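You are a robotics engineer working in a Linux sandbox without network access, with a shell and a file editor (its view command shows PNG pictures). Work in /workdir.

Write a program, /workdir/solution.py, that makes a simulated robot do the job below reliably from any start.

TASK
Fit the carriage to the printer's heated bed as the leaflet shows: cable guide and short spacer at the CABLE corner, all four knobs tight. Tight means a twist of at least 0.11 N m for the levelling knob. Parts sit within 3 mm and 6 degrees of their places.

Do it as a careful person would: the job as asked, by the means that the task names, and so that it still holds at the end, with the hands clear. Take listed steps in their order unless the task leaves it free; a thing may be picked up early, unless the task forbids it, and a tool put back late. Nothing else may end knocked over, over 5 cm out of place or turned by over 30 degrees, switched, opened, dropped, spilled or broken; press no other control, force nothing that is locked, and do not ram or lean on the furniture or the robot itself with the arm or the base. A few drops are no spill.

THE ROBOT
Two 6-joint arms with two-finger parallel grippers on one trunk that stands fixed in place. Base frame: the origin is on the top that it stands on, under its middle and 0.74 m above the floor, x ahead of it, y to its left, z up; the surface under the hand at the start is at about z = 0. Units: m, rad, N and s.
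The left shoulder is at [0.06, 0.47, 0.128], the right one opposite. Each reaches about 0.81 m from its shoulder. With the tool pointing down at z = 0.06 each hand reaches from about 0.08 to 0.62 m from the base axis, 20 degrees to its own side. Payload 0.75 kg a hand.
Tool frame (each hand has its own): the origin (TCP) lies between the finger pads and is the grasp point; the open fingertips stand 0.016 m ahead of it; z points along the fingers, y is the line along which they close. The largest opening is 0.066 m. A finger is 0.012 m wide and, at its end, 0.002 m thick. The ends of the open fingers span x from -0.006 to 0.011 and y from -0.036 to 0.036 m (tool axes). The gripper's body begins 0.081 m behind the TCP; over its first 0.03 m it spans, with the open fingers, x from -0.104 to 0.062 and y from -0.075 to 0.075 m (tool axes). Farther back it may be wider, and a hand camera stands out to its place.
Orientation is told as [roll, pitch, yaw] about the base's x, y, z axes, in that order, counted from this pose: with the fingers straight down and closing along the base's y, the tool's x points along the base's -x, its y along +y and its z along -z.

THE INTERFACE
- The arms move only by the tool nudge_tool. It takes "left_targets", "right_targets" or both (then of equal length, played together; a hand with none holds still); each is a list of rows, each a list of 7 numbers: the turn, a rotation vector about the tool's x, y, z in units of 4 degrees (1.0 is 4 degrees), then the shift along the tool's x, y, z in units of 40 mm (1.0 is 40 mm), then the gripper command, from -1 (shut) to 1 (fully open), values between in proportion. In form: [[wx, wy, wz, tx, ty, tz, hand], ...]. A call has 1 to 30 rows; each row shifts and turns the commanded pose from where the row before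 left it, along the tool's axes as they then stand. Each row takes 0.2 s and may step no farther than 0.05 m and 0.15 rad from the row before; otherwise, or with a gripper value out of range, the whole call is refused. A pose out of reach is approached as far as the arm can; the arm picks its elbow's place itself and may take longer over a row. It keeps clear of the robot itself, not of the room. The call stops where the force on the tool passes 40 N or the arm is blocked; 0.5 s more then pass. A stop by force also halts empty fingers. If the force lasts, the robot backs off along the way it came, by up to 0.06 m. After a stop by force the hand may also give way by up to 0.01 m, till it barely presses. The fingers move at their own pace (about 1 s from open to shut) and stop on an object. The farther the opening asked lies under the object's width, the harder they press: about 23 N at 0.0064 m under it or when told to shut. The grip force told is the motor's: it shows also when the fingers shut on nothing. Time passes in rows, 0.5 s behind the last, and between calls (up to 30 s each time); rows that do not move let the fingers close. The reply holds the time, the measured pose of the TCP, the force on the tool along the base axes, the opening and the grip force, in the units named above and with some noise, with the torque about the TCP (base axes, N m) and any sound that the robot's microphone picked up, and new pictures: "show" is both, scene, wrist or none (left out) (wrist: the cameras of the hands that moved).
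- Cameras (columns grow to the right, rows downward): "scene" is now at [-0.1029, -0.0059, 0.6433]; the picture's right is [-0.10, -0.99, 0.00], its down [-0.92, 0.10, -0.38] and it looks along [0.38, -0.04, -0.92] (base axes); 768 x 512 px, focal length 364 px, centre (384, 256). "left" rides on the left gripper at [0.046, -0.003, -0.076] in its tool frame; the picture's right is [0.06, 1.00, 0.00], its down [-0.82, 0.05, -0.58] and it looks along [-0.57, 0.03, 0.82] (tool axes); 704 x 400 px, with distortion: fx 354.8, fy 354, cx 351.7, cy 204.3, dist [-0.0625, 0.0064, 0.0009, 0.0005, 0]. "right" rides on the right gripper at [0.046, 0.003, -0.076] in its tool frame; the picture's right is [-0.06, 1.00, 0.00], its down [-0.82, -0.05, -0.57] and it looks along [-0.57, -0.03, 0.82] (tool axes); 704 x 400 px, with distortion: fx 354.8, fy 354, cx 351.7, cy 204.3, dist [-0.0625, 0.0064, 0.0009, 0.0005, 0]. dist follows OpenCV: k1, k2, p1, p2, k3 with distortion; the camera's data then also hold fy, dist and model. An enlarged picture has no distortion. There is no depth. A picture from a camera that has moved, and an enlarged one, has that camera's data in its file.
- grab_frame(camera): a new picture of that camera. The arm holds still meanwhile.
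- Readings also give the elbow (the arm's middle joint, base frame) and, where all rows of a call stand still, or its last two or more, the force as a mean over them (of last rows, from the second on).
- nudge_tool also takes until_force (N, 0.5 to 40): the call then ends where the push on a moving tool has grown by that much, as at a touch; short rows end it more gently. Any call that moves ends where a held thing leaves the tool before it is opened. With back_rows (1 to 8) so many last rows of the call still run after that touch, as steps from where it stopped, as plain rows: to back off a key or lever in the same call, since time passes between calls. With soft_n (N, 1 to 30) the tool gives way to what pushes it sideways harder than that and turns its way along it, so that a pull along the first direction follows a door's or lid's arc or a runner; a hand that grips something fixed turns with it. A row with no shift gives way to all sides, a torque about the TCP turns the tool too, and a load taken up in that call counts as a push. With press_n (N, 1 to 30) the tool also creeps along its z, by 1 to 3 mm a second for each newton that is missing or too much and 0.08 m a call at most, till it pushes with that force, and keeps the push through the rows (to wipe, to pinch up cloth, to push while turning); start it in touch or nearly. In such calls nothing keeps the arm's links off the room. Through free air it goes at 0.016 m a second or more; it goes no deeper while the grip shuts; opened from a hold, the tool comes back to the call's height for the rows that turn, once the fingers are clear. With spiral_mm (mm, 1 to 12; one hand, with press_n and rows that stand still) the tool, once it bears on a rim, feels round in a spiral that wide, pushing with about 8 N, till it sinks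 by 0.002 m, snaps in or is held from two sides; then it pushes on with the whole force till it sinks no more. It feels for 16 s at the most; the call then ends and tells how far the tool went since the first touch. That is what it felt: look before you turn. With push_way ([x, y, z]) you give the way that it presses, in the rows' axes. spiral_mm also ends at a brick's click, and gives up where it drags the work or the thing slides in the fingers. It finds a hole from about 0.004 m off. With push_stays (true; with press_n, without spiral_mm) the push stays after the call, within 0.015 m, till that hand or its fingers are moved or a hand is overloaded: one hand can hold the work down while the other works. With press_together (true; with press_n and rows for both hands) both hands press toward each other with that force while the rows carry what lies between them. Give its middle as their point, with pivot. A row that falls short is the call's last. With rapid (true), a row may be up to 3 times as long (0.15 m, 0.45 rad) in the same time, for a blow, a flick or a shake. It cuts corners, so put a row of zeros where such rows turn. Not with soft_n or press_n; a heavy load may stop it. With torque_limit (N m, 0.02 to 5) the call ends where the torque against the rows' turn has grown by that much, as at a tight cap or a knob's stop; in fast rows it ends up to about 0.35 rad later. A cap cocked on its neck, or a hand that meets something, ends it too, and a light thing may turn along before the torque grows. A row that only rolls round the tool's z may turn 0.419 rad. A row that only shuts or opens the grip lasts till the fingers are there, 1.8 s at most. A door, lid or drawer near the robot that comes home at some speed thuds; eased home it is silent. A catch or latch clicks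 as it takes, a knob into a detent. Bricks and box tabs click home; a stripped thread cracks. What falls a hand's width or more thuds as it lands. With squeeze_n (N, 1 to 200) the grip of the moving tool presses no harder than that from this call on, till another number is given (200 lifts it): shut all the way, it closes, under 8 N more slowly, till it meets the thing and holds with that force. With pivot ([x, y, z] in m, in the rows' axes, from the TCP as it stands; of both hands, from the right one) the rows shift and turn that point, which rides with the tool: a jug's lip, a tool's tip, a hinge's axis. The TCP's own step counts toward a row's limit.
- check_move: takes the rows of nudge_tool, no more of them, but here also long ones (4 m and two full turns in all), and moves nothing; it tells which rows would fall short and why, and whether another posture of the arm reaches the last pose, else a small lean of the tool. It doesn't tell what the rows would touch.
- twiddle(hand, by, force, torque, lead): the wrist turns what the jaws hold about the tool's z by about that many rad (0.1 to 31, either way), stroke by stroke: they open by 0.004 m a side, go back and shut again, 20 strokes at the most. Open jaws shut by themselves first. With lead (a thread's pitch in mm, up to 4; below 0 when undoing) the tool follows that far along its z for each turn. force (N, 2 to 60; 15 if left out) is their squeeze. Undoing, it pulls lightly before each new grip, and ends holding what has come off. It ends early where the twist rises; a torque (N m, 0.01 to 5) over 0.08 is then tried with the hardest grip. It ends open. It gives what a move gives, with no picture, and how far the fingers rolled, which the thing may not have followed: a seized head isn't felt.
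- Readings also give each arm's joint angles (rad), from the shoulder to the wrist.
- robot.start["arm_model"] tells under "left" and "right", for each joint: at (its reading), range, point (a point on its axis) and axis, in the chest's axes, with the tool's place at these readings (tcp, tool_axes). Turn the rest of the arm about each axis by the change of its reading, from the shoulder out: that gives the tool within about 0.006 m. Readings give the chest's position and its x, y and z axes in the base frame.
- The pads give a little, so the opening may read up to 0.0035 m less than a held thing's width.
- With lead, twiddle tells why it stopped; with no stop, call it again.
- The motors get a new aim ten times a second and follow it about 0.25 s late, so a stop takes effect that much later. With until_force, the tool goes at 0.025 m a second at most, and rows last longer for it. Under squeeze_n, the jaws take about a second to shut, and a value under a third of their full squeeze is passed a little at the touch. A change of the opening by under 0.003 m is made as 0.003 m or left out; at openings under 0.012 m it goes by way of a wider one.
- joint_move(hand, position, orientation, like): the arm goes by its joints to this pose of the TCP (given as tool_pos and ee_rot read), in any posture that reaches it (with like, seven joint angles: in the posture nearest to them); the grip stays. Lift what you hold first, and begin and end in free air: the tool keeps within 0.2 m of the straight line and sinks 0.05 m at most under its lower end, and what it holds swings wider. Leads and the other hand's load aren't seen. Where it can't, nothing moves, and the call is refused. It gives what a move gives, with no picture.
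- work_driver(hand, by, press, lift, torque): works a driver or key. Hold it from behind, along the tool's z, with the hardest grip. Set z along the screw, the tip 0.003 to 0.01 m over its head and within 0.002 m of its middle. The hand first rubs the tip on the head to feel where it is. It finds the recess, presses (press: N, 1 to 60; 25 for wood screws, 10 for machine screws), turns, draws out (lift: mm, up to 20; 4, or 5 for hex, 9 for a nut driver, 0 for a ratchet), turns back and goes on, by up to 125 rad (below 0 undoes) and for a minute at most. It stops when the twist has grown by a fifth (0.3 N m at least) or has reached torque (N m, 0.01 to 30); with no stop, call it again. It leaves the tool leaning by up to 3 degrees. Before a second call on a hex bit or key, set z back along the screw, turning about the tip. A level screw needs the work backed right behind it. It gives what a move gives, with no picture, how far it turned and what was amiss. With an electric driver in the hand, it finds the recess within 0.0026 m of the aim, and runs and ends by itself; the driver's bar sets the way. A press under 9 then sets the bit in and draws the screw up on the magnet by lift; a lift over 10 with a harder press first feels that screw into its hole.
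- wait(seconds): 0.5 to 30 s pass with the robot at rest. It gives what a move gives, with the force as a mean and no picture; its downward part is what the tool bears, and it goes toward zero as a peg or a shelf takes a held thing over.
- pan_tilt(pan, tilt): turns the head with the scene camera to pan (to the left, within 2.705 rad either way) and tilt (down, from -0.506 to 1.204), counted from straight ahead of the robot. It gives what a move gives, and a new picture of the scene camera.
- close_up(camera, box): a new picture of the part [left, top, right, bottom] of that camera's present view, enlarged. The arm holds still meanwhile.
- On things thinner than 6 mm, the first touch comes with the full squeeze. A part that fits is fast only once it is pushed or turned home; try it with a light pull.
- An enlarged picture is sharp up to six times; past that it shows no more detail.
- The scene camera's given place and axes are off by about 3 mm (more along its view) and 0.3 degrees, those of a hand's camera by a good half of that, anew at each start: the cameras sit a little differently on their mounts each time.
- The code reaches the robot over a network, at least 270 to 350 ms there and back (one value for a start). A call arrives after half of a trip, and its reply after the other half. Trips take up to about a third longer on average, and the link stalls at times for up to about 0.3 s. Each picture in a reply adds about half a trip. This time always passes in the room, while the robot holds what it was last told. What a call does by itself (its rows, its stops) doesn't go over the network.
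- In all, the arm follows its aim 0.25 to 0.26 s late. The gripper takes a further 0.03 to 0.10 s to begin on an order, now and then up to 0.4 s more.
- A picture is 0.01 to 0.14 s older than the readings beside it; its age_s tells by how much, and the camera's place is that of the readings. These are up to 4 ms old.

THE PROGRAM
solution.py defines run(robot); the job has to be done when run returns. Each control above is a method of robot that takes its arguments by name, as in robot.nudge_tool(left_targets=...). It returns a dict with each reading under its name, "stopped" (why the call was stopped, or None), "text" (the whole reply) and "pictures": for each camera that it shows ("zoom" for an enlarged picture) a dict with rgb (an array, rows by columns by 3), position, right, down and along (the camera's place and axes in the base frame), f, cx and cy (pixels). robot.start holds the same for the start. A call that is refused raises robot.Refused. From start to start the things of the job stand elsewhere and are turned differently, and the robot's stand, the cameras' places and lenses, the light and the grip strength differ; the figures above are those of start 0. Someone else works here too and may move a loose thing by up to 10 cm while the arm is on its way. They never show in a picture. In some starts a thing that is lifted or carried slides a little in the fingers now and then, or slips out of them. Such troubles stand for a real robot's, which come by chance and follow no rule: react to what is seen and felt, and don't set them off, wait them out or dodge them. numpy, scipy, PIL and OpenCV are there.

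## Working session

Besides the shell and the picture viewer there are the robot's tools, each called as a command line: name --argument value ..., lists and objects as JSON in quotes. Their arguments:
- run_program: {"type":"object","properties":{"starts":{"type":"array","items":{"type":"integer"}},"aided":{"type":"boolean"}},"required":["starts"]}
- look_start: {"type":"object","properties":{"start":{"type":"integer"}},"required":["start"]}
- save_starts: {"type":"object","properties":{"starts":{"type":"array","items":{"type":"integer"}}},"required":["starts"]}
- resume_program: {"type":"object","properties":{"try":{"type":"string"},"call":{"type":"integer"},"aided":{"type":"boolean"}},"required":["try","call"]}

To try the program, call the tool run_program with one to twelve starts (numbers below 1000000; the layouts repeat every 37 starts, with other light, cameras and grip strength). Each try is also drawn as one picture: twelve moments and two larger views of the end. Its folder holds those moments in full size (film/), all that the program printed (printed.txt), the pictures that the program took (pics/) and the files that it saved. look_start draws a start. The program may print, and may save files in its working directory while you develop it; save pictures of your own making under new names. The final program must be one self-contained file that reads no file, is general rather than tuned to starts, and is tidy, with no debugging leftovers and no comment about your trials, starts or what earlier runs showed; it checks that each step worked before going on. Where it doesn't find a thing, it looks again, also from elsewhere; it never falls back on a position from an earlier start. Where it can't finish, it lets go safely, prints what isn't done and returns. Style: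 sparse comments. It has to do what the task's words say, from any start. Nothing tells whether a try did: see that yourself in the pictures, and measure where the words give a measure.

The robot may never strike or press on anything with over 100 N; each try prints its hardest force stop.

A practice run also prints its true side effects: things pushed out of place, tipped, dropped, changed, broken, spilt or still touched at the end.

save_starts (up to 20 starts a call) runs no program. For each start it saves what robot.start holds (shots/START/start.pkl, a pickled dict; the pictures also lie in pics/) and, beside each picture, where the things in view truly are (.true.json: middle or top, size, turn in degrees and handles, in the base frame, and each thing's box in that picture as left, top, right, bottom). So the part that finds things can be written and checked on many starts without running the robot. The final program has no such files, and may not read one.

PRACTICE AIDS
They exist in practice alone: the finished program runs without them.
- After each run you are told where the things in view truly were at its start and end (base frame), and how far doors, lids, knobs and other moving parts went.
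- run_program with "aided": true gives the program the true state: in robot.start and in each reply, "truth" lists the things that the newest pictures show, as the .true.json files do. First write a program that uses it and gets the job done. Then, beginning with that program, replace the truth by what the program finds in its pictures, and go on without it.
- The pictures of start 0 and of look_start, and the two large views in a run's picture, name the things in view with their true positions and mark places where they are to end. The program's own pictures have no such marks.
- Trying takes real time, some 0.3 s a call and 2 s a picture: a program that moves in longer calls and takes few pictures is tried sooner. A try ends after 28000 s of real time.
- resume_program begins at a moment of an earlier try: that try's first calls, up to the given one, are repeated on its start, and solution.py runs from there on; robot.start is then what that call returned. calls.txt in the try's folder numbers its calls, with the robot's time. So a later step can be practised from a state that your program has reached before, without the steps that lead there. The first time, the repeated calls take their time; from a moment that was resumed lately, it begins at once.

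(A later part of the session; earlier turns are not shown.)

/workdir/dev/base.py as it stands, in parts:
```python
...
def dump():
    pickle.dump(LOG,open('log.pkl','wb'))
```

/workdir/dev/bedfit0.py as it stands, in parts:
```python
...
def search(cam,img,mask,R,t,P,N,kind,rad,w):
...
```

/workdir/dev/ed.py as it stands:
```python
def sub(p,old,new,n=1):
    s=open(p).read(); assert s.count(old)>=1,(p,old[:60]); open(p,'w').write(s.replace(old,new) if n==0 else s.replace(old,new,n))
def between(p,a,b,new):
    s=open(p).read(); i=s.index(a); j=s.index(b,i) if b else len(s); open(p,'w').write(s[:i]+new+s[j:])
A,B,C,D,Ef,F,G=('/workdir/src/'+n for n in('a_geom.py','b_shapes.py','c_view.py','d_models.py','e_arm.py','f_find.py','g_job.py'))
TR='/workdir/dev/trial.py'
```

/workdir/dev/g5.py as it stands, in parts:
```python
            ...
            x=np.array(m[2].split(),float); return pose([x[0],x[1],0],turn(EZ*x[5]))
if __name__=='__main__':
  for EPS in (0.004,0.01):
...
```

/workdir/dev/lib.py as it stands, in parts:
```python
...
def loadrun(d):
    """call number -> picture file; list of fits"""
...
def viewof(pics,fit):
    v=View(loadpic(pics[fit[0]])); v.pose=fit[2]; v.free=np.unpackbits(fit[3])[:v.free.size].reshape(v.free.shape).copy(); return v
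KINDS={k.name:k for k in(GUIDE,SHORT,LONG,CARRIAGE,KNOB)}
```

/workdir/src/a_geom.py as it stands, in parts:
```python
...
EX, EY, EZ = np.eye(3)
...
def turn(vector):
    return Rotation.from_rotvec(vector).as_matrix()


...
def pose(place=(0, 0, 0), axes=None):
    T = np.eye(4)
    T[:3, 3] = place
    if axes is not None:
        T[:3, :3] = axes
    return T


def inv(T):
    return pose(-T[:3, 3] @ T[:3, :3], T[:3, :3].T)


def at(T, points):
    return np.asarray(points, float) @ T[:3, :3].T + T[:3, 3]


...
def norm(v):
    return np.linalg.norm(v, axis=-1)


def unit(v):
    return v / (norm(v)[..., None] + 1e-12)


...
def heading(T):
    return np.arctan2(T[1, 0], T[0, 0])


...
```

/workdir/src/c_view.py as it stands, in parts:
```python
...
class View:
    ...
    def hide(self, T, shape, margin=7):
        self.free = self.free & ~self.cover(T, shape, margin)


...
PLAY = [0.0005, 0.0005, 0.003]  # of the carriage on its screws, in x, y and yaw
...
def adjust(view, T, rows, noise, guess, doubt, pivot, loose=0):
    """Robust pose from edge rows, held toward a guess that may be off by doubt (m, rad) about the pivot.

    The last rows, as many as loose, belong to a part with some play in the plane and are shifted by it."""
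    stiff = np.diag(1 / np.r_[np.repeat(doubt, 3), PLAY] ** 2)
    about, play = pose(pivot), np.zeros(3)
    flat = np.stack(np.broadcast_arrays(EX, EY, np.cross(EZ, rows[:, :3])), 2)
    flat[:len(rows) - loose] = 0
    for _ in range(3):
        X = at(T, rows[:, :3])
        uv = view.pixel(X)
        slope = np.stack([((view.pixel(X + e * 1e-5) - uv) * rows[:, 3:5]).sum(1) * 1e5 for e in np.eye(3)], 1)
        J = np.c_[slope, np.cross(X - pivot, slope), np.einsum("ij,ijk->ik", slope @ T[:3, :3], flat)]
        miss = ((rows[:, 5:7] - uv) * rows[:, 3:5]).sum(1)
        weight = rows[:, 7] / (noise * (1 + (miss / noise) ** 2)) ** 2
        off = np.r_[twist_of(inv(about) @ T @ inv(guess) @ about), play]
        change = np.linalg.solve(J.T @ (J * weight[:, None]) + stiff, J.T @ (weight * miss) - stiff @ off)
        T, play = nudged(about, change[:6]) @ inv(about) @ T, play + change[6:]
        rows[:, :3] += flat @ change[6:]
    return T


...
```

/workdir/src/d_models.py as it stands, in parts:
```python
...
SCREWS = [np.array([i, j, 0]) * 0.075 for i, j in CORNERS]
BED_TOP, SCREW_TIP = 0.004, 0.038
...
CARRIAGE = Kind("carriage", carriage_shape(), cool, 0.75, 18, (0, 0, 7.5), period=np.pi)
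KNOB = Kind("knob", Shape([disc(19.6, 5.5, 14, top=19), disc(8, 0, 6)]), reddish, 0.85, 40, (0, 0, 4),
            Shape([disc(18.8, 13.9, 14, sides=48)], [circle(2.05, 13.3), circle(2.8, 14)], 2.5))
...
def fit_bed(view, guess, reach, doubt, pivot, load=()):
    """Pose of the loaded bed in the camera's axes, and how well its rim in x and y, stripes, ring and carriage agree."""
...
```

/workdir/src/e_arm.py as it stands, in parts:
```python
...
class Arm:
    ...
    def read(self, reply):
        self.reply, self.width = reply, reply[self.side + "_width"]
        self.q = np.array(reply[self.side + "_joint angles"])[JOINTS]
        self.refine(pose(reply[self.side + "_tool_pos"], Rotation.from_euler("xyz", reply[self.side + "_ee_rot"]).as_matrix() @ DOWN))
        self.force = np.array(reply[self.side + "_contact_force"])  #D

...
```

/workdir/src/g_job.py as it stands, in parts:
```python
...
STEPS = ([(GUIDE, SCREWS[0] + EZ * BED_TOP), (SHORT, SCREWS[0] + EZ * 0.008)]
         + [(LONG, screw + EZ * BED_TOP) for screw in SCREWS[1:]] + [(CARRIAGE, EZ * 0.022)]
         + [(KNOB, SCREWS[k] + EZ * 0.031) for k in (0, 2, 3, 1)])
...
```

View /tmp/m1.png

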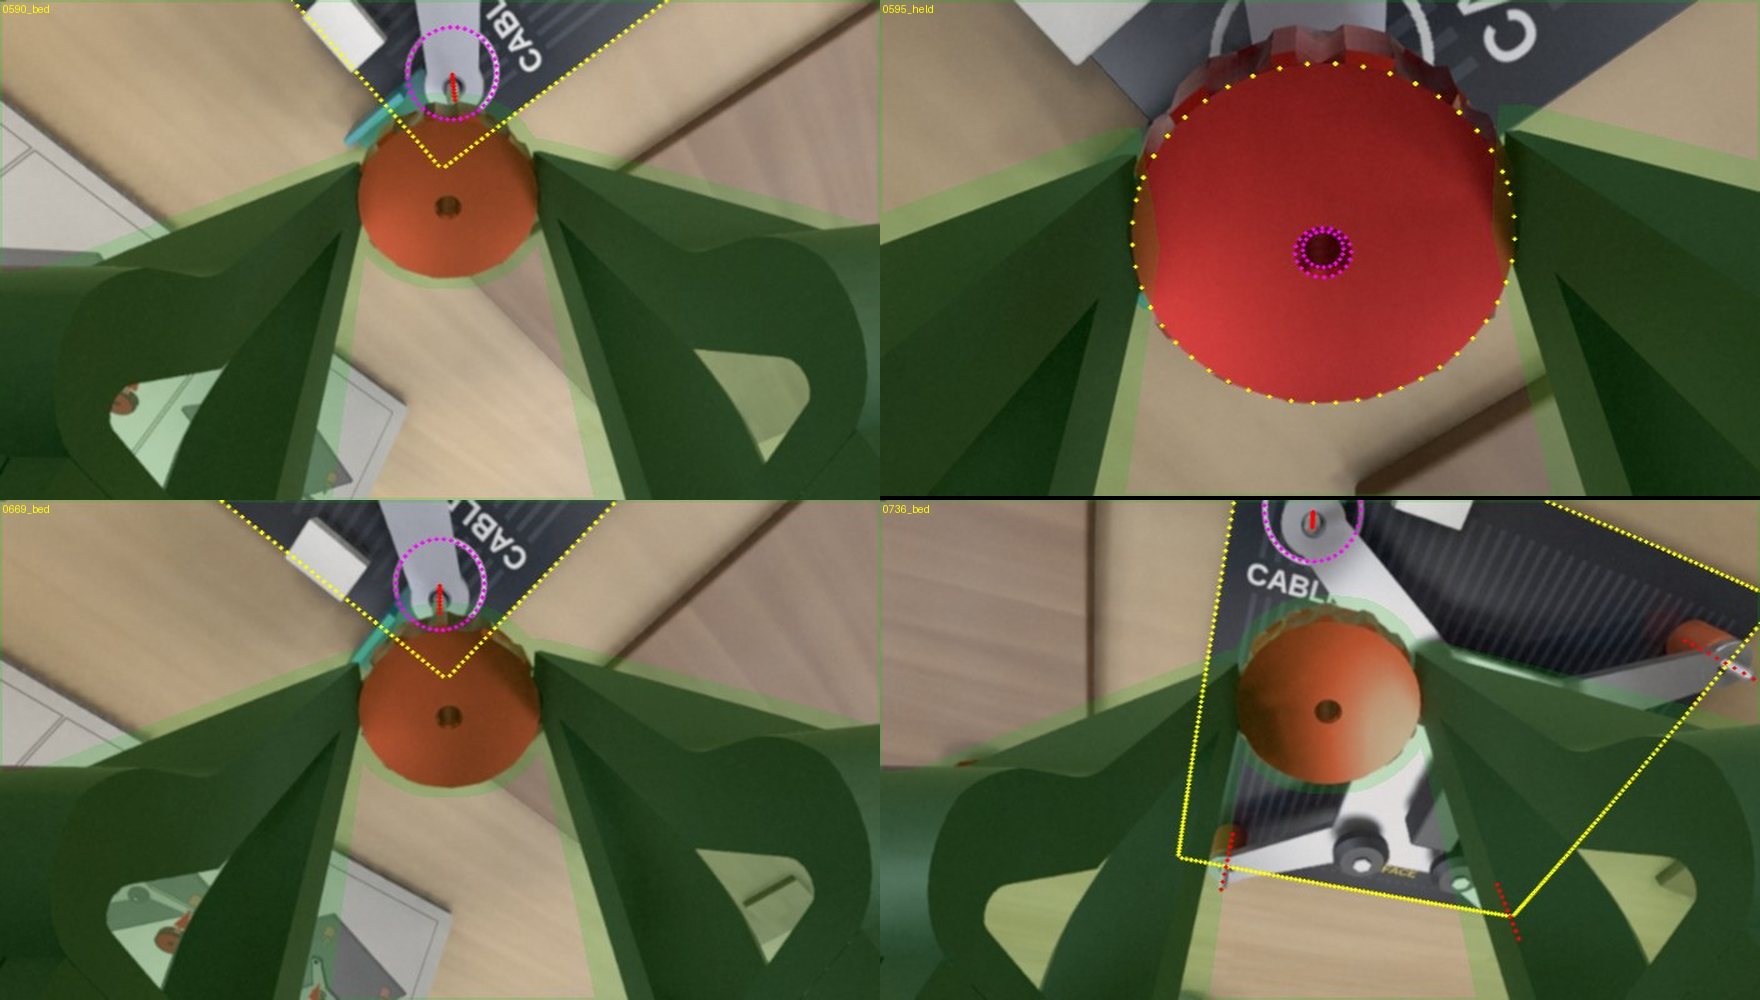

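```bash
cd /workdir && cat src/z_dev.py | head -70; sed -n '590,597p' runs/019_start41/moves.txt | head -2 | cut -c1-250
```

```text
import os, pickle, time, io, traceback, hashlib
np.set_printoptions(precision=2, suppress=True, linewidth=250)
START = int(os.path.basename(os.getcwd()).split("start")[1].split("_")[0]) if "start" in os.path.basename(os.getcwd()) else -1
DEV = dict(t=0, calls=0, last=None, shots=0)


def note(text, level=0):
    if level == 0:
        print(f"[{DEV['t']:.0f}] {text}")
    with open("log.txt", "a") as f:
        f.write(f"[{DEV['calls']} {DEV['t']:.0f}] {text}\n")


def note_reply(arm):
    r = arm.reply
    odd = [l for l in r['text'].splitlines() if not l.startswith(('time_s', 'left_', 'right_', 'chest', 'head pan', 'left joints allow', 'right joints allow', 'stops so far'))]
    if odd and hasattr(arm, "aim"):
        note("   TEXT " + " | ".join(odd)[:400], 1)
    if hasattr(arm, "aim"):
        with open("moves.txt", "a") as f:
            f.write(f"{DEV['calls']} {r['time_s']} {arm.side} p {arm.tool()[:3, 3] * 1e3} q {arm.q} lead {(arm.aim - arm.q) * 1e3} F {r[arm.side + '_contact_force']} M {r[arm.side + '_moment']} w {arm.width} {r['stopped'] or ''}\n")


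def note_view(view, tag, bed=None, part=None):
    im = (255 * (view.rgb / 255) ** .75).astype(np.uint8)
    im[view.free == 0] = im[view.free == 0] * 0.85 + np.array([0, 30, 0])

    def dots(P, T, c):
        X = at(T, P)
        for u in view.pixel(X[(X[:, 2] > 0.02) & (norm(X[:, :2]) < 1.45 * X[:, 2])]):
            cv2.circle(im, tuple(np.round(np.clip(u, -1e4, 1e4) * 8).astype(int)), 9, c, -1, cv2.LINE_AA, 3)
    if bed is not None:
        dots(RIM[0], bed, (255, 255, 0)); dots(RING[0], bed, (255, 0, 255))
        dots(np.array([s + EZ * z for s in SCREWS for z in np.arange(4, 39, 4.25) * MM]), bed, (255, 0, 0))
    if part is not None:
        p, t, o, ol = part[0].face.seen_from(inv(part[1])[:3, 3])
        dots(p[ol], part[1], (255, 255, 0)); dots(p[~ol], part[1], (255, 0, 255))
    os.makedirs("ov", exist_ok=True)
    cv2.imwrite(f"ov/{DEV['calls']:04d}_{tag}.jpg", im[..., ::-1], [cv2.IMWRITE_JPEG_QUALITY, 88])
    with open("fits.pkl", "ab") as f:
        pickle.dump((DEV['calls'], tag, view.pose, np.packbits(view.free), bed, part and (part[0].name, part[1])), f)


class Spy:
    def __init__(self, robot):
        self.real, self.start, self.Refused = robot, robot.start, robot.Refused

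    def __getattr__(self, name):
        def call(**kw):
            r = getattr(self.real, name)(**kw)
            DEV['calls'] += 1
            if 'time_s' in r:
                DEV['t'] = r['time_s']
            DEV['last'] = r
            return r
        return call


def key_of(r):
    return hashlib.md5(repr((START, round(r['time_s']), np.round(r['left_joint angles'], 1).tolist(), np.round(r['right_joint angles'], 1).tolist())).encode()).hexdigest()[:10]


def save_state(job, tag):
    job.robot.wait(seconds=0.5)
    names = {id(v): k for k, v in globals().items() if isinstance(v, (Kind, Shape, type)) and getattr(v, '__module__', None) == __name__}

    class P(pickle.Pickler):
        def persistent_id(self, o):
            return 'robot' if o is job.robot else names.get(id(o))
880 1676.9 right p [ 267.75 -478.98  206.21] q [-0.08 -0.51  2.12  0.04  1.57 -0.07] lead [ -2.18 -14.98   0.67  -5.17   6.08   0.92] F [8.8, 0.8, 2.9] M [0.03, -0.28, -0.07] w 0.0379 
885 1688.5 right p [ 301.57 -164.03   51.5 ] q [ 0.78  0.22  1.92  0.27  1.   -1.35] lead [ 0.42  1.49 -1.63  7.84 -1.33 -9.34] F [2.4, 1.4, 4.9] M [-0.25, 0.19, 0.08] w 0.0379 
```

```bash
cd /workdir && cat > dev/knobstats.py <<'EOF'
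exec(open('/workdir/dev/lib.py').read())
import re,collections
rows=[]
for run in sorted(os.listdir('/workdir/runs')):
    if not run.startswith(tuple(sys.argv[1].split(','))): continue
    try: pics,fits=loadrun(run)
    except Exception: continue
    side=None; n=0; agreed=None
    for l in open(f'/workdir/runs/{run}/log.txt'):
        m=re.search(r'knob by (left|right)',l)
        if m: side=m[1][0].upper(); n=0
        m=re.search(r'sight bed 1 1 \[(.*?)\]',l)
        if m: agreed=np.array(m[1].split(),float)
        m=re.match(r'\[(\d+) (\d+)\]\s+entry knob short (\S+) at \[(.*?)\]',l)
        if m and float(m[3])<9:
            call=int(m[1]); n+=1
            b=[f for f in fits if f[0]<call and f[1]=='bed'][-1]; h=[f for f in fits if f[0]<call and f[1]=='held'][-1]
            B=b[2]@b[4]; K=h[2]@h[5][1]; k=np.argmin([norm(at(B,s)[:2]-K[:2,3]) for s in SCREWS])
            fwd=unit(h[2][:3,2]*[1,1,0]); inward=unit((B[:3,3]-at(B,SCREWS[k]))*[1,1,0])
            ang=np.degrees(np.arctan2(np.cross(fwd,inward)[2],fwd@inward))
            o=B[:3,:3]@np.r_[np.array(m[4].split(),float)[:2],0]
            sh=np.array([.06,.47 if side=='L' else -.47]); 
            rows.append((run,side,k,n,ang,float(m[3]),o@fwd,o@np.cross(EZ,fwd),norm(K[:2,3]-sh),agreed))
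pickle.dump(rows,open('/tmp/rows.pkl','wb'))
G=collections.defaultdict(list)
for r in rows: G[r[1],r[2],int(round(abs(r[4])/90))*90].append(r)
for key in sorted(G):
    g=G[key]; ok=[r for r in g if r[5]<2.5]; first=[r for r in g if r[3]==1]
    e=np.array([r[6:8] for r in ok]) if ok else np.zeros((1,2))
    print(key,'n',len(g),'first ok',sum(r[5]<2.5 for r in first),'/',len(first),'err fwd,left',e.mean(0).round(2),e.std(0).round(2),'d',np.round([min(r[8] for r in g),max(r[8] for r in g)],2),np.mean([r[9] for r in g],0).round(2))
EOF
python3 dev/knobstats.py 018,019
```

```text
('L', np.int64(0), 0) n 18 first ok 18 / 18 err fwd,left [-0.06 -0.05] [0.24 0.31] d [0.44 0.55] [0.89 0.62 0.69 0.39 0.79]
('L', np.int64(0), 180) n 2 first ok 2 / 2 err fwd,left [-0.2  -0.58] [0.26 0.01] d [0.44 0.48] [0.73 0.29 0.   0.36 0.76]
('L', np.int64(2), 0) n 5 first ok 2 / 3 err fwd,left [ 1.23 -0.06] [0.15 0.62] d [0.51 0.52] [0.87 0.79 0.87 0.   0.73]
('L', np.int64(2), 180) n 12 first ok 12 / 12 err fwd,left [-0.04 -0.02] [0.34 0.26] d [0.52 0.56] [0.8  0.74 0.62 0.   0.74]
('L', np.int64(3), 0) n 20 first ok 20 / 20 err fwd,left [-0.03  0.47] [0.51 0.47] d [0.37 0.52] [0.88 0.79 0.75 0.   0.78]
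('L', np.int64(3), 180) n 1 first ok 1 / 1 err fwd,left [-0.46  0.67] [0. 0.] d [0.4 0.4] [0.73 0.75 0.29 0.   0.9 ]
('R', np.int64(0), 0) n 2 first ok 2 / 2 err fwd,left [ 0.38 -0.1 ] [0.29 0.15] d [0.45 0.56] [0.77 0.84 0.9  0.28 0.72]
('R', np.int64(0), 180) n 17 first ok 0 / 5 err fwd,left [-0.23  0.84] [0. 0.] d [0.56 0.57] [0.76 0.51 0.23 0.22 0.74]
('R', np.int64(1), 0) n 24 first ok 18 / 21 err fwd,left [0.23 0.04] [0.41 0.46] d [0.37 0.55] [0.88 0.82 0.84 0.   0.81]
('R', np.int64(1), 180) n 2 first ok 0 / 1 err fwd,left [ 0.18 -0.  ] [0. 0.] d [0.44 0.44] [0.76 0.79 0.57 0.   0.69]
('R', np.int64(2), 0) n 14 first ok 7 / 10 err fwd,left [-0.04 -0.32] [0.96 1.48] d [0.35 0.42] [0.88 0.82 0.81 0.   0.8 ]
('R', np.int64(3), 180) n 3 first ok 1 / 3 err fwd,left [0.05 0.36] [0. 0.] d [0.56 0.58] [0.77 0.82 0.53 0.   0.68]
```

```bash
cd /workdir && f=$(ls shots/*/pics/*scene*.true.json | head -1); head -c 700 $f; echo; sed -n '70,100p' src/z_dev.py; grep ckpt runs/019_start41/log.txt | tr -s ' ' | tr '\n' ' '; ls ckpt | grep '^41_' | tr '\n' ' '
```

```text
{"time_s": 0.0, "things": [{"name": "heated bed", "centre": [0.213, 0.011, 0.019], "size": [0.2, 0.2, 0.038], "yaw": -85.0, "tilt": 0, "foot_top_z": [0.0, 0.038], "box": [303, 181, 420, 289]}, {"name": "cable guide", "centre": [0.324, 0.37, 0.015], "size": [0.018, 0.049, 0.019], "yaw": 154.0, "tilt": 16, "foot_top_z": [-0.001, 0.03], "box": [168, 189, 190, 203]}, {"name": "short spacer", "centre": [0.227, 0.368, 0.015], "size": [0.016, 0.015, 0.014], "yaw": 112.0, "tilt": 0, "foot_top_z": [0.008, 0.022], "box": [165, 234, 177, 244]}, {"name": "long spacer", "centre": [0.234, 0.304, 0.017], "size": [0.016, 0.015, 0.018], "yaw": -79.0, "tilt": 0, "foot_top_z": [0.008, 0.026], "box": [198, 226,
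            return 'robot' if o is job.robot else names.get(id(o))
    for v in [job.scene] + [a.lens for a in job.arms]:
        v.layers = {}
    os.makedirs('/workdir/ckpt', exist_ok=True)
    with open(f"/workdir/ckpt/{START}_{DEV['t']:.1f}.pkl", 'wb') as f:
        P(f).dump((job, DEV['calls']))
    note(f"ckpt {tag} call {DEV['calls']}", 1)


def load_state(robot):
    import glob
    t = robot.start['time_s']
    f = min(glob.glob(f"/workdir/ckpt/{START}_*.pkl"), key=lambda f: abs(float(f.split('_')[-1][:-4]) - t))

    class U(pickle.Unpickler):
        def persistent_load(self, k):
            return robot if k == 'robot' else globals()[k]
    job, DEV['calls'] = U(open(f, 'rb')).load()
    DEV['t'] = t
    note(f"resumed {f} at {t}")
    return job


exec(open('/workdir/dev/trial.py').read())
[17 32] ckpt 0 False call 17 [26 55] ckpt 0 False call 26 [285 536] ckpt 1 False call 285 [360 676] ckpt 2 False call 360 [395 739] ckpt 3 False call 395 [457 855] ckpt 4 False call 457 [491 912] ckpt 5 False call 491 [526 978] ckpt 6 False call 526 [549 1018] ckpt 6 False call 549 [747 1378] ckpt 7 True call 747 [826 1570] ckpt 7 False call 826 41_1018.3.pkl 41_1378.5.pkl 41_1570.5.pkl 41_31.9.pkl 41_535.8.pkl 41_55.3.pkl 41_675.9.pkl 41_738.9.pkl 41_854.9.pkl 41_912.3.pkl 41_978.3.pkl 
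```

```bash
cd /workdir && cat > /tmp/e.py <<'EOF'
exec(open('/workdir/dev/ed.py').read())
sub(C,'''    """Robust pose from edge rows, held toward a guess that may be off by doubt (m, rad) about the pivot.

    The last rows, as many as loose, belong to a part with some play in the plane and are shifted by it."""
    stiff = np.diag(1 / np.r_[np.repeat(doubt, 3), PLAY] ** 2)
''','''    """Robust pose from edge rows, held toward a guess that may be off by doubt (m, rad, and m in height if less) about the pivot.

    The last rows, as many as loose, belong to a part with some play in the plane and are shifted by it."""
    stiff = np.diag(1 / np.r_[np.repeat(doubt[:2], 3), PLAY] ** 2)
    for height in doubt[2:]:
        stiff[:3, :3] += np.outer(guess[:3, 2], guess[:3, 2]) / height ** 2
''')
EOF
python3 /tmp/e.py; cat > dev/hover.py <<'EOF'
exec(open('/workdir/dev/lib.py').read())
import re,collections
def entries(prefixes):
  for run in sorted(os.listdir('/workdir/runs')):
    if not run.startswith(prefixes): continue
    try: pics,fits=loadrun(run)
    except Exception: continue
    side=None; n=0; load=[]; knobs=[]
    for l in open(f'/workdir/runs/{run}/log.txt'):
        m=re.search(r'knob by (left|right)',l)
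        if m: side=m[1][0].upper(); n=0
        m=re.match(r'\[(\d+) (\d+)\]\s+entry knob short (\S+) at \[(.*?)\]',l)
        if m and float(m[3])<9:
            call=int(m[1]); n+=1
            b=[f for f in fits if f[0]<call and f[1]=='bed'][-1]; h=[f for f in fits if f[0]<call and f[1]=='held'][-1]
            B=b[2]@b[4]; K=h[2]@h[5][1]; k=int(np.argmin([norm(at(B,s)[:2]-K[:2,3]) for s in SCREWS]))
            load=[]
            for f in fits:
                if f[0]<call and f[1]=='placed' and f[5][0]!='knob':
                    bb=[g for g in fits if g[0]<f[0] and g[1]=='bed'][-1]; T=inv(bb[2]@bb[4])@f[2]@f[5][1]; kind=KINDS[f[5][0]]
                    place=min((p for kk,p in STEPS if kk is kind),key=lambda p:norm(p-T[:3,3]))
                    load.append((kind,pose(place,turn(EZ*(0 if kind is not CARRIAGE else np.pi*round(heading(T)/np.pi))))))
            load+=[(KNOB,pose(SCREWS[j]+EZ*0.026)) for j in (0,2,3,1)[:(0,2,3,1).index(k)]]
            yield dict(run=run,call=call,side=side,n=n,k=k,B=B,K=K,short=float(m[3]),at=np.array(m[4].split(),float),load=load,pics=pics,b=b,h=h)
if __name__=='__main__':
  out=[]
  for e in entries(('018','019')):
    B,K,k,h=e['B'],e['K'],e['k'],e['h']
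    v=viewof(e['pics'],h); v.hide(h[5][1],KNOB.shape); guess=inv(v.pose)@B; tip=SCREWS[k]+EZ*SCREW_TIP
    fwd=unit(h[2][:3,2]*[1,1,0]); ax=np.array([fwd,np.cross(EZ,fwd),EZ]); inward=unit((B[:3,3]-at(B,SCREWS[k]))*[1,1,0])
    res=[]
    for doubt in (0.0014,0.012),(0.002,0.003,0.0002):
        T,ag=fit_bed(v,guess,0.003,doubt,at(guess,tip),e['load'])
        res.append((ax@(at(v.pose@T,tip)-at(B,tip))*1e3,ag))
    o=ax@B[:3,:3]@np.r_[e['at'][:2],0]; aim=ax@(K[:3,3]-at(B,tip))*1e3
    out.append((e['run'],e['call'],e['side'],k,e['n'],int(fwd@inward<0)*180,e['short'],o,aim,res))
  pickle.dump(out,open('/tmp/hover.pkl','wb'))
EOF
time python3 dev/hover.py && cat > /tmp/b.py <<'EOF'
import pickle,numpy as np,collections
np.set_printoptions(precision=2,suppress=True,linewidth=200,sign=' ')
out=pickle.load(open('/tmp/hover.pkl','rb'))
ok=[r for r in out if r[6]<2.5 and np.hypot(*r[7][:2])<2]
for j in range(len(out[0][9])):
  for ang in 0,180:
    g=[r for r in ok if r[5]==ang]; a=np.array([r[7][:2] for r in g]); c=np.array([r[9][j][0][:2] for r in g])
    print(j,ang,len(g),'at',a.mean(0),a.std(0),'corr',c.mean(0),c.std(0),'at-corr',(a-c).mean(0),(a-c).std(0),np.mean([r[9][j][1] for r in g],0))
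for r in out:
    if r[6]>2.5: print(r[0][1:3],r[0][9:],r[1],r[2],r[3],r[5],r[6],'aim',r[8][:2],'corr',r[9][-1][0],'off',(r[8]-r[9][-1][0])[:2],r[9][-1][1])
EOF
python3 /tmp/b.py
```

```text
0 0 71 at [ 0.11  0.16] [ 0.53  0.49] corr [-0.21 -0.05] [ 0.35  0.34] at-corr [ 0.32  0.21] [ 0.69  0.58] [ 0.66  0.5   0.68  0.02  0.62]
0 180 18 at [-0.08  0.02] [ 0.32  0.39] corr [ 0.09 -0.19] [ 0.13  0.3 ] at-corr [-0.16  0.21] [ 0.25  0.53] [ 0.65  0.5   0.3   0.02  0.21]
1 0 71 at [ 0.11  0.16] [ 0.53  0.49] corr [-0.11 -0.05] [ 0.32  0.35] at-corr [ 0.23  0.21] [ 0.69  0.6 ] [ 0.67  0.5   0.67  0.02  0.59]
1 180 18 at [-0.08  0.02] [ 0.32  0.39] corr [-0.02 -0.19] [ 0.16  0.29] at-corr [-0.06  0.21] [ 0.26  0.49] [ 0.65  0.5   0.3   0.01  0.21]
18 3 1051 R 1 0 4.0 aim [-0.23  0.07] corr [ 0.5   0.71 -0.06] off [-0.73 -0.64] [ 0.71  0.64  0.68  0.    0.45]
18 4 488 R 0 180 7.1 aim [-0.3  -0.53] corr [-0.57 -0.05  0.01] off [ 0.27 -0.48] [ 0.6   0.38  0.    0.09  0.12]
18 4 499 R 0 180 6.8 aim [-0.1 -0.2] corr [-0.22 -0.4  -0.03] off [ 0.12  0.2 ] [ 0.64  0.29  0.    0.22  0.14]
18 4 512 R 0 180 5.0 aim [-1.09 -0.48] corr [-1.53 -0.19 -0.06] off [ 0.43 -0.3 ] [ 0.64  0.29  0.    0.38  0.12]
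18 4 523 R 0 180 7.8 aim [ 0.89  0.63] corr [-0.47 -0.26 -0.02] off [ 1.35  0.89] [ 0.62  0.29  0.    0.29  0.25]
18 4 537 R 0 180 7.0 aim [ 0.26 -0.44] corr [-0.38 -0.67 -0.03] off [ 0.64  0.23] [ 0.62  0.14  0.    0.25  0.12]
18 4 578 R 0 180 6.8 aim [-0.43  0.19] corr [-0.24 -0.5  -0.03] off [-0.19  0.69] [ 0.5   0.44  0.    0.12  0.36]
18 4 590 R 0 180 6.7 aim [ 0.33 -0.13] corr [-0.37 -0.68 -0.02] off [ 0.7   0.55] [ 0.5   0.38  0.    0.25  0.5 ]
18 4 629 R 0 180 7.3 aim [-0.03  0.4 ] corr [-0.41 -0.68 -0.11] off [ 0.38  1.08] [ 0.5   0.44  0.55  0.    0.45]
18 4 640 R 0 180 6.2 aim [ 0.14  0.39] corr [-0.1  -0.84 -0.03] off [ 0.24  1.23] [ 0.45  0.45  0.5   0.12  0.5 ]
18 4 782 R 2 0 4.5 aim [-0.18 -0.39] corr [-0.4  -0.79 -0.08] off [ 0.22  0.4 ] [ 0.81  0.57  0.57  0.    0.9 ]
18 4 795 R 2 0 6.0 aim [-0.1   0.63] corr [-0.4  -0.66 -0.09] off [ 0.3   1.28] [ 0.77  0.64  0.56  0.    0.9 ]
18 4 1039 R 1 180 4.8 aim [-0.19 -0.14] corr [ 0.32 -0.79 -0.  ] off [-0.51  0.65] [ 0.69  0.62  0.29  0.    0.  ]
19 21 785 R 1 0 4.6 aim [-0.04 -0.31] corr [ 0.15  0.44  0.12] off [-0.19 -0.75] [ 0.69  0.69  0.78  0.    0.47]
19 25 701 R 1 0 5.9 aim [ 0.34  0.1 ] corr [-0.04  0.19  0.05] off [ 0.39 -0.09] [ 0.59  0.71  0.68  0.    0.51]
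19 41 597 R 0 180 5.6 aim [-0.22 -0.32] corr [-1.48  0.06 -0.04] off [ 1.27 -0.38] [ 0.64  0.38  0.    0.1   0.14]
19 41 610 R 0 180 6.3 aim [-0.26  0.38] corr [-1.73 -0.52 -0.04] off [ 1.47  0.9 ] [ 0.62  0.29  0.    0.12  0.14]
19 41 623 R 0 180 6.1 aim [-1.25  0.75] corr [-0.9  -0.38 -0.03] off [-0.34  1.13] [ 0.54  0.29  0.    0.14  0.12]
19 41 635 R 0 180 6.7 aim [ 0.27 -0.82] corr [-0.83 -0.4  -0.03] off [ 1.1  -0.42] [ 0.58  0.29  0.    0.29  0.14]
19 41 679 R 0 180 6.0 aim [-0.22  0.86] corr [-1.15 -0.65 -0.01] off [ 0.93  1.51] [ 0.55  0.    0.    0.    0.25]
19 41 692 R 0 180 5.4 aim [-1.33  0.19] corr [-0.77 -0.63 -0.02] off [-0.56  0.82] [ 0.55  0.29  0.    0.14  0.29]
19 41 703 R 0 180 5.3 aim [ 0.61 -0.54] corr [-0.51 -0.55 -0.03] off [ 1.12  0.01] [ 0.5   0.29  0.    0.25  0.29]
19 41 875 R 2 0 5.4 aim [ 0.12 -0.02] corr [-0.31 -0.45 -0.09] off [ 0.42  0.42] [ 0.75  0.58  0.08  0.    0.78]
19 41 912 R 2 0 3.3 aim [-0.1  -0.66] corr [-0.11 -0.8   0.01] off [ 0.01  0.14] [ 0.58  0.57  0.71  0.    0.67]
19 41 923 R 2 0 2.8 aim [-1.57  0.46] corr [-0.05 -1.18 -0.03] off [-1.52  1.64] [ 0.5   0.58  0.71  0.    0.71]
19 51 657 L 2 0 4.8 aim [-0.06  0.4 ] corr [-0.36 -0.22 -0.01] off [ 0.3   0.62] [ 0.69  0.65  0.65  0.    0.75]
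19 51 675 L 2 0 5.4 aim [ 0.06  0.63] corr [-0.65  0.17 -0.01] off [ 0.71  0.46] [ 0.67  0.72  0.21  0.    0.77]
19 51 816 R 3 180 6.6 aim [ 0.14 -0.07] corr [-0.48 -0.07 -0.01] off [ 0.63  0.  ] [ 0.58  0.45  0.17  0.    0.14]
19 51 881 R 3 180 7.8 aim [ 0.01 -0.51] corr [-0.03  0.55 -0.  ] off [ 0.04 -1.06] [ 0.53  0.64  0.38  0.    0.4 ]
real	0m14.924s
user	0m14.330s
sys	0m0.182s
```

```bash
cd /workdir && ls && wc -l src/* && ls runs | tail -30 && ls ckpt | head -50
```

```text
ckpt
ckpt016
ckpt_018
dev
pics
runs
shots
solution.py
src
start0
   91 src/a_geom.py
   69 src/b_shapes.py
  212 src/c_view.py
  159 src/d_models.py
  294 src/e_arm.py
  152 src/f_find.py
  653 src/g_job.py
   93 src/z_dev.py
 1723 total
017_start3
017_start4
017_start6
017_start7
017_start8
017_start9
018_start0
018_start12
018_start13
018_start15
018_start16
018_start17
018_start3
018_start37
018_start38
018_start4
018_start42
018_start49
019_start20
019_start21
019_start22
019_start23
019_start24
019_start25
019_start26
019_start40
019_start41
019_start51
019_start75
019_start79
20_1027.5.pkl
20_1085.5.pkl
20_1254.8.pkl
20_1364.1.pkl
20_1529.0.pkl
20_154.6.pkl
20_236.4.pkl
20_31.1.pkl
20_354.2.pkl
20_432.3.pkl
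20_486.2.pkl
20_55.2.pkl
20_551.4.pkl
20_603.7.pkl
20_782.9.pkl
20_835.1.pkl
21_1036.7.pkl
21_1206.1.pkl
21_1258.4.pkl
21_1422.6.pkl
21_1541.5.pkl
21_1701.6.pkl
21_223.6.pkl
21_32.0.pkl
21_348.3.pkl
21_462.8.pkl
21_55.6.pkl
21_571.5.pkl
21_629.7.pkl
21_687.4.pkl
21_738.6.pkl
21_934.7.pkl
22_1052.8.pkl
22_113.9.pkl
22_1221.3.pkl
22_1337.4.pkl
22_1508.6.pkl
22_172.6.pkl
22_291.4.pkl
22_32.7.pkl
22_363.0.pkl
22_431.4.pkl
22_507.0.pkl
22_562.6.pkl
22_61.0.pkl
22_744.0.pkl
22_788.9.pkl
22_988.3.pkl
23_1102.1.pkl
23_1156.8.pkl
```

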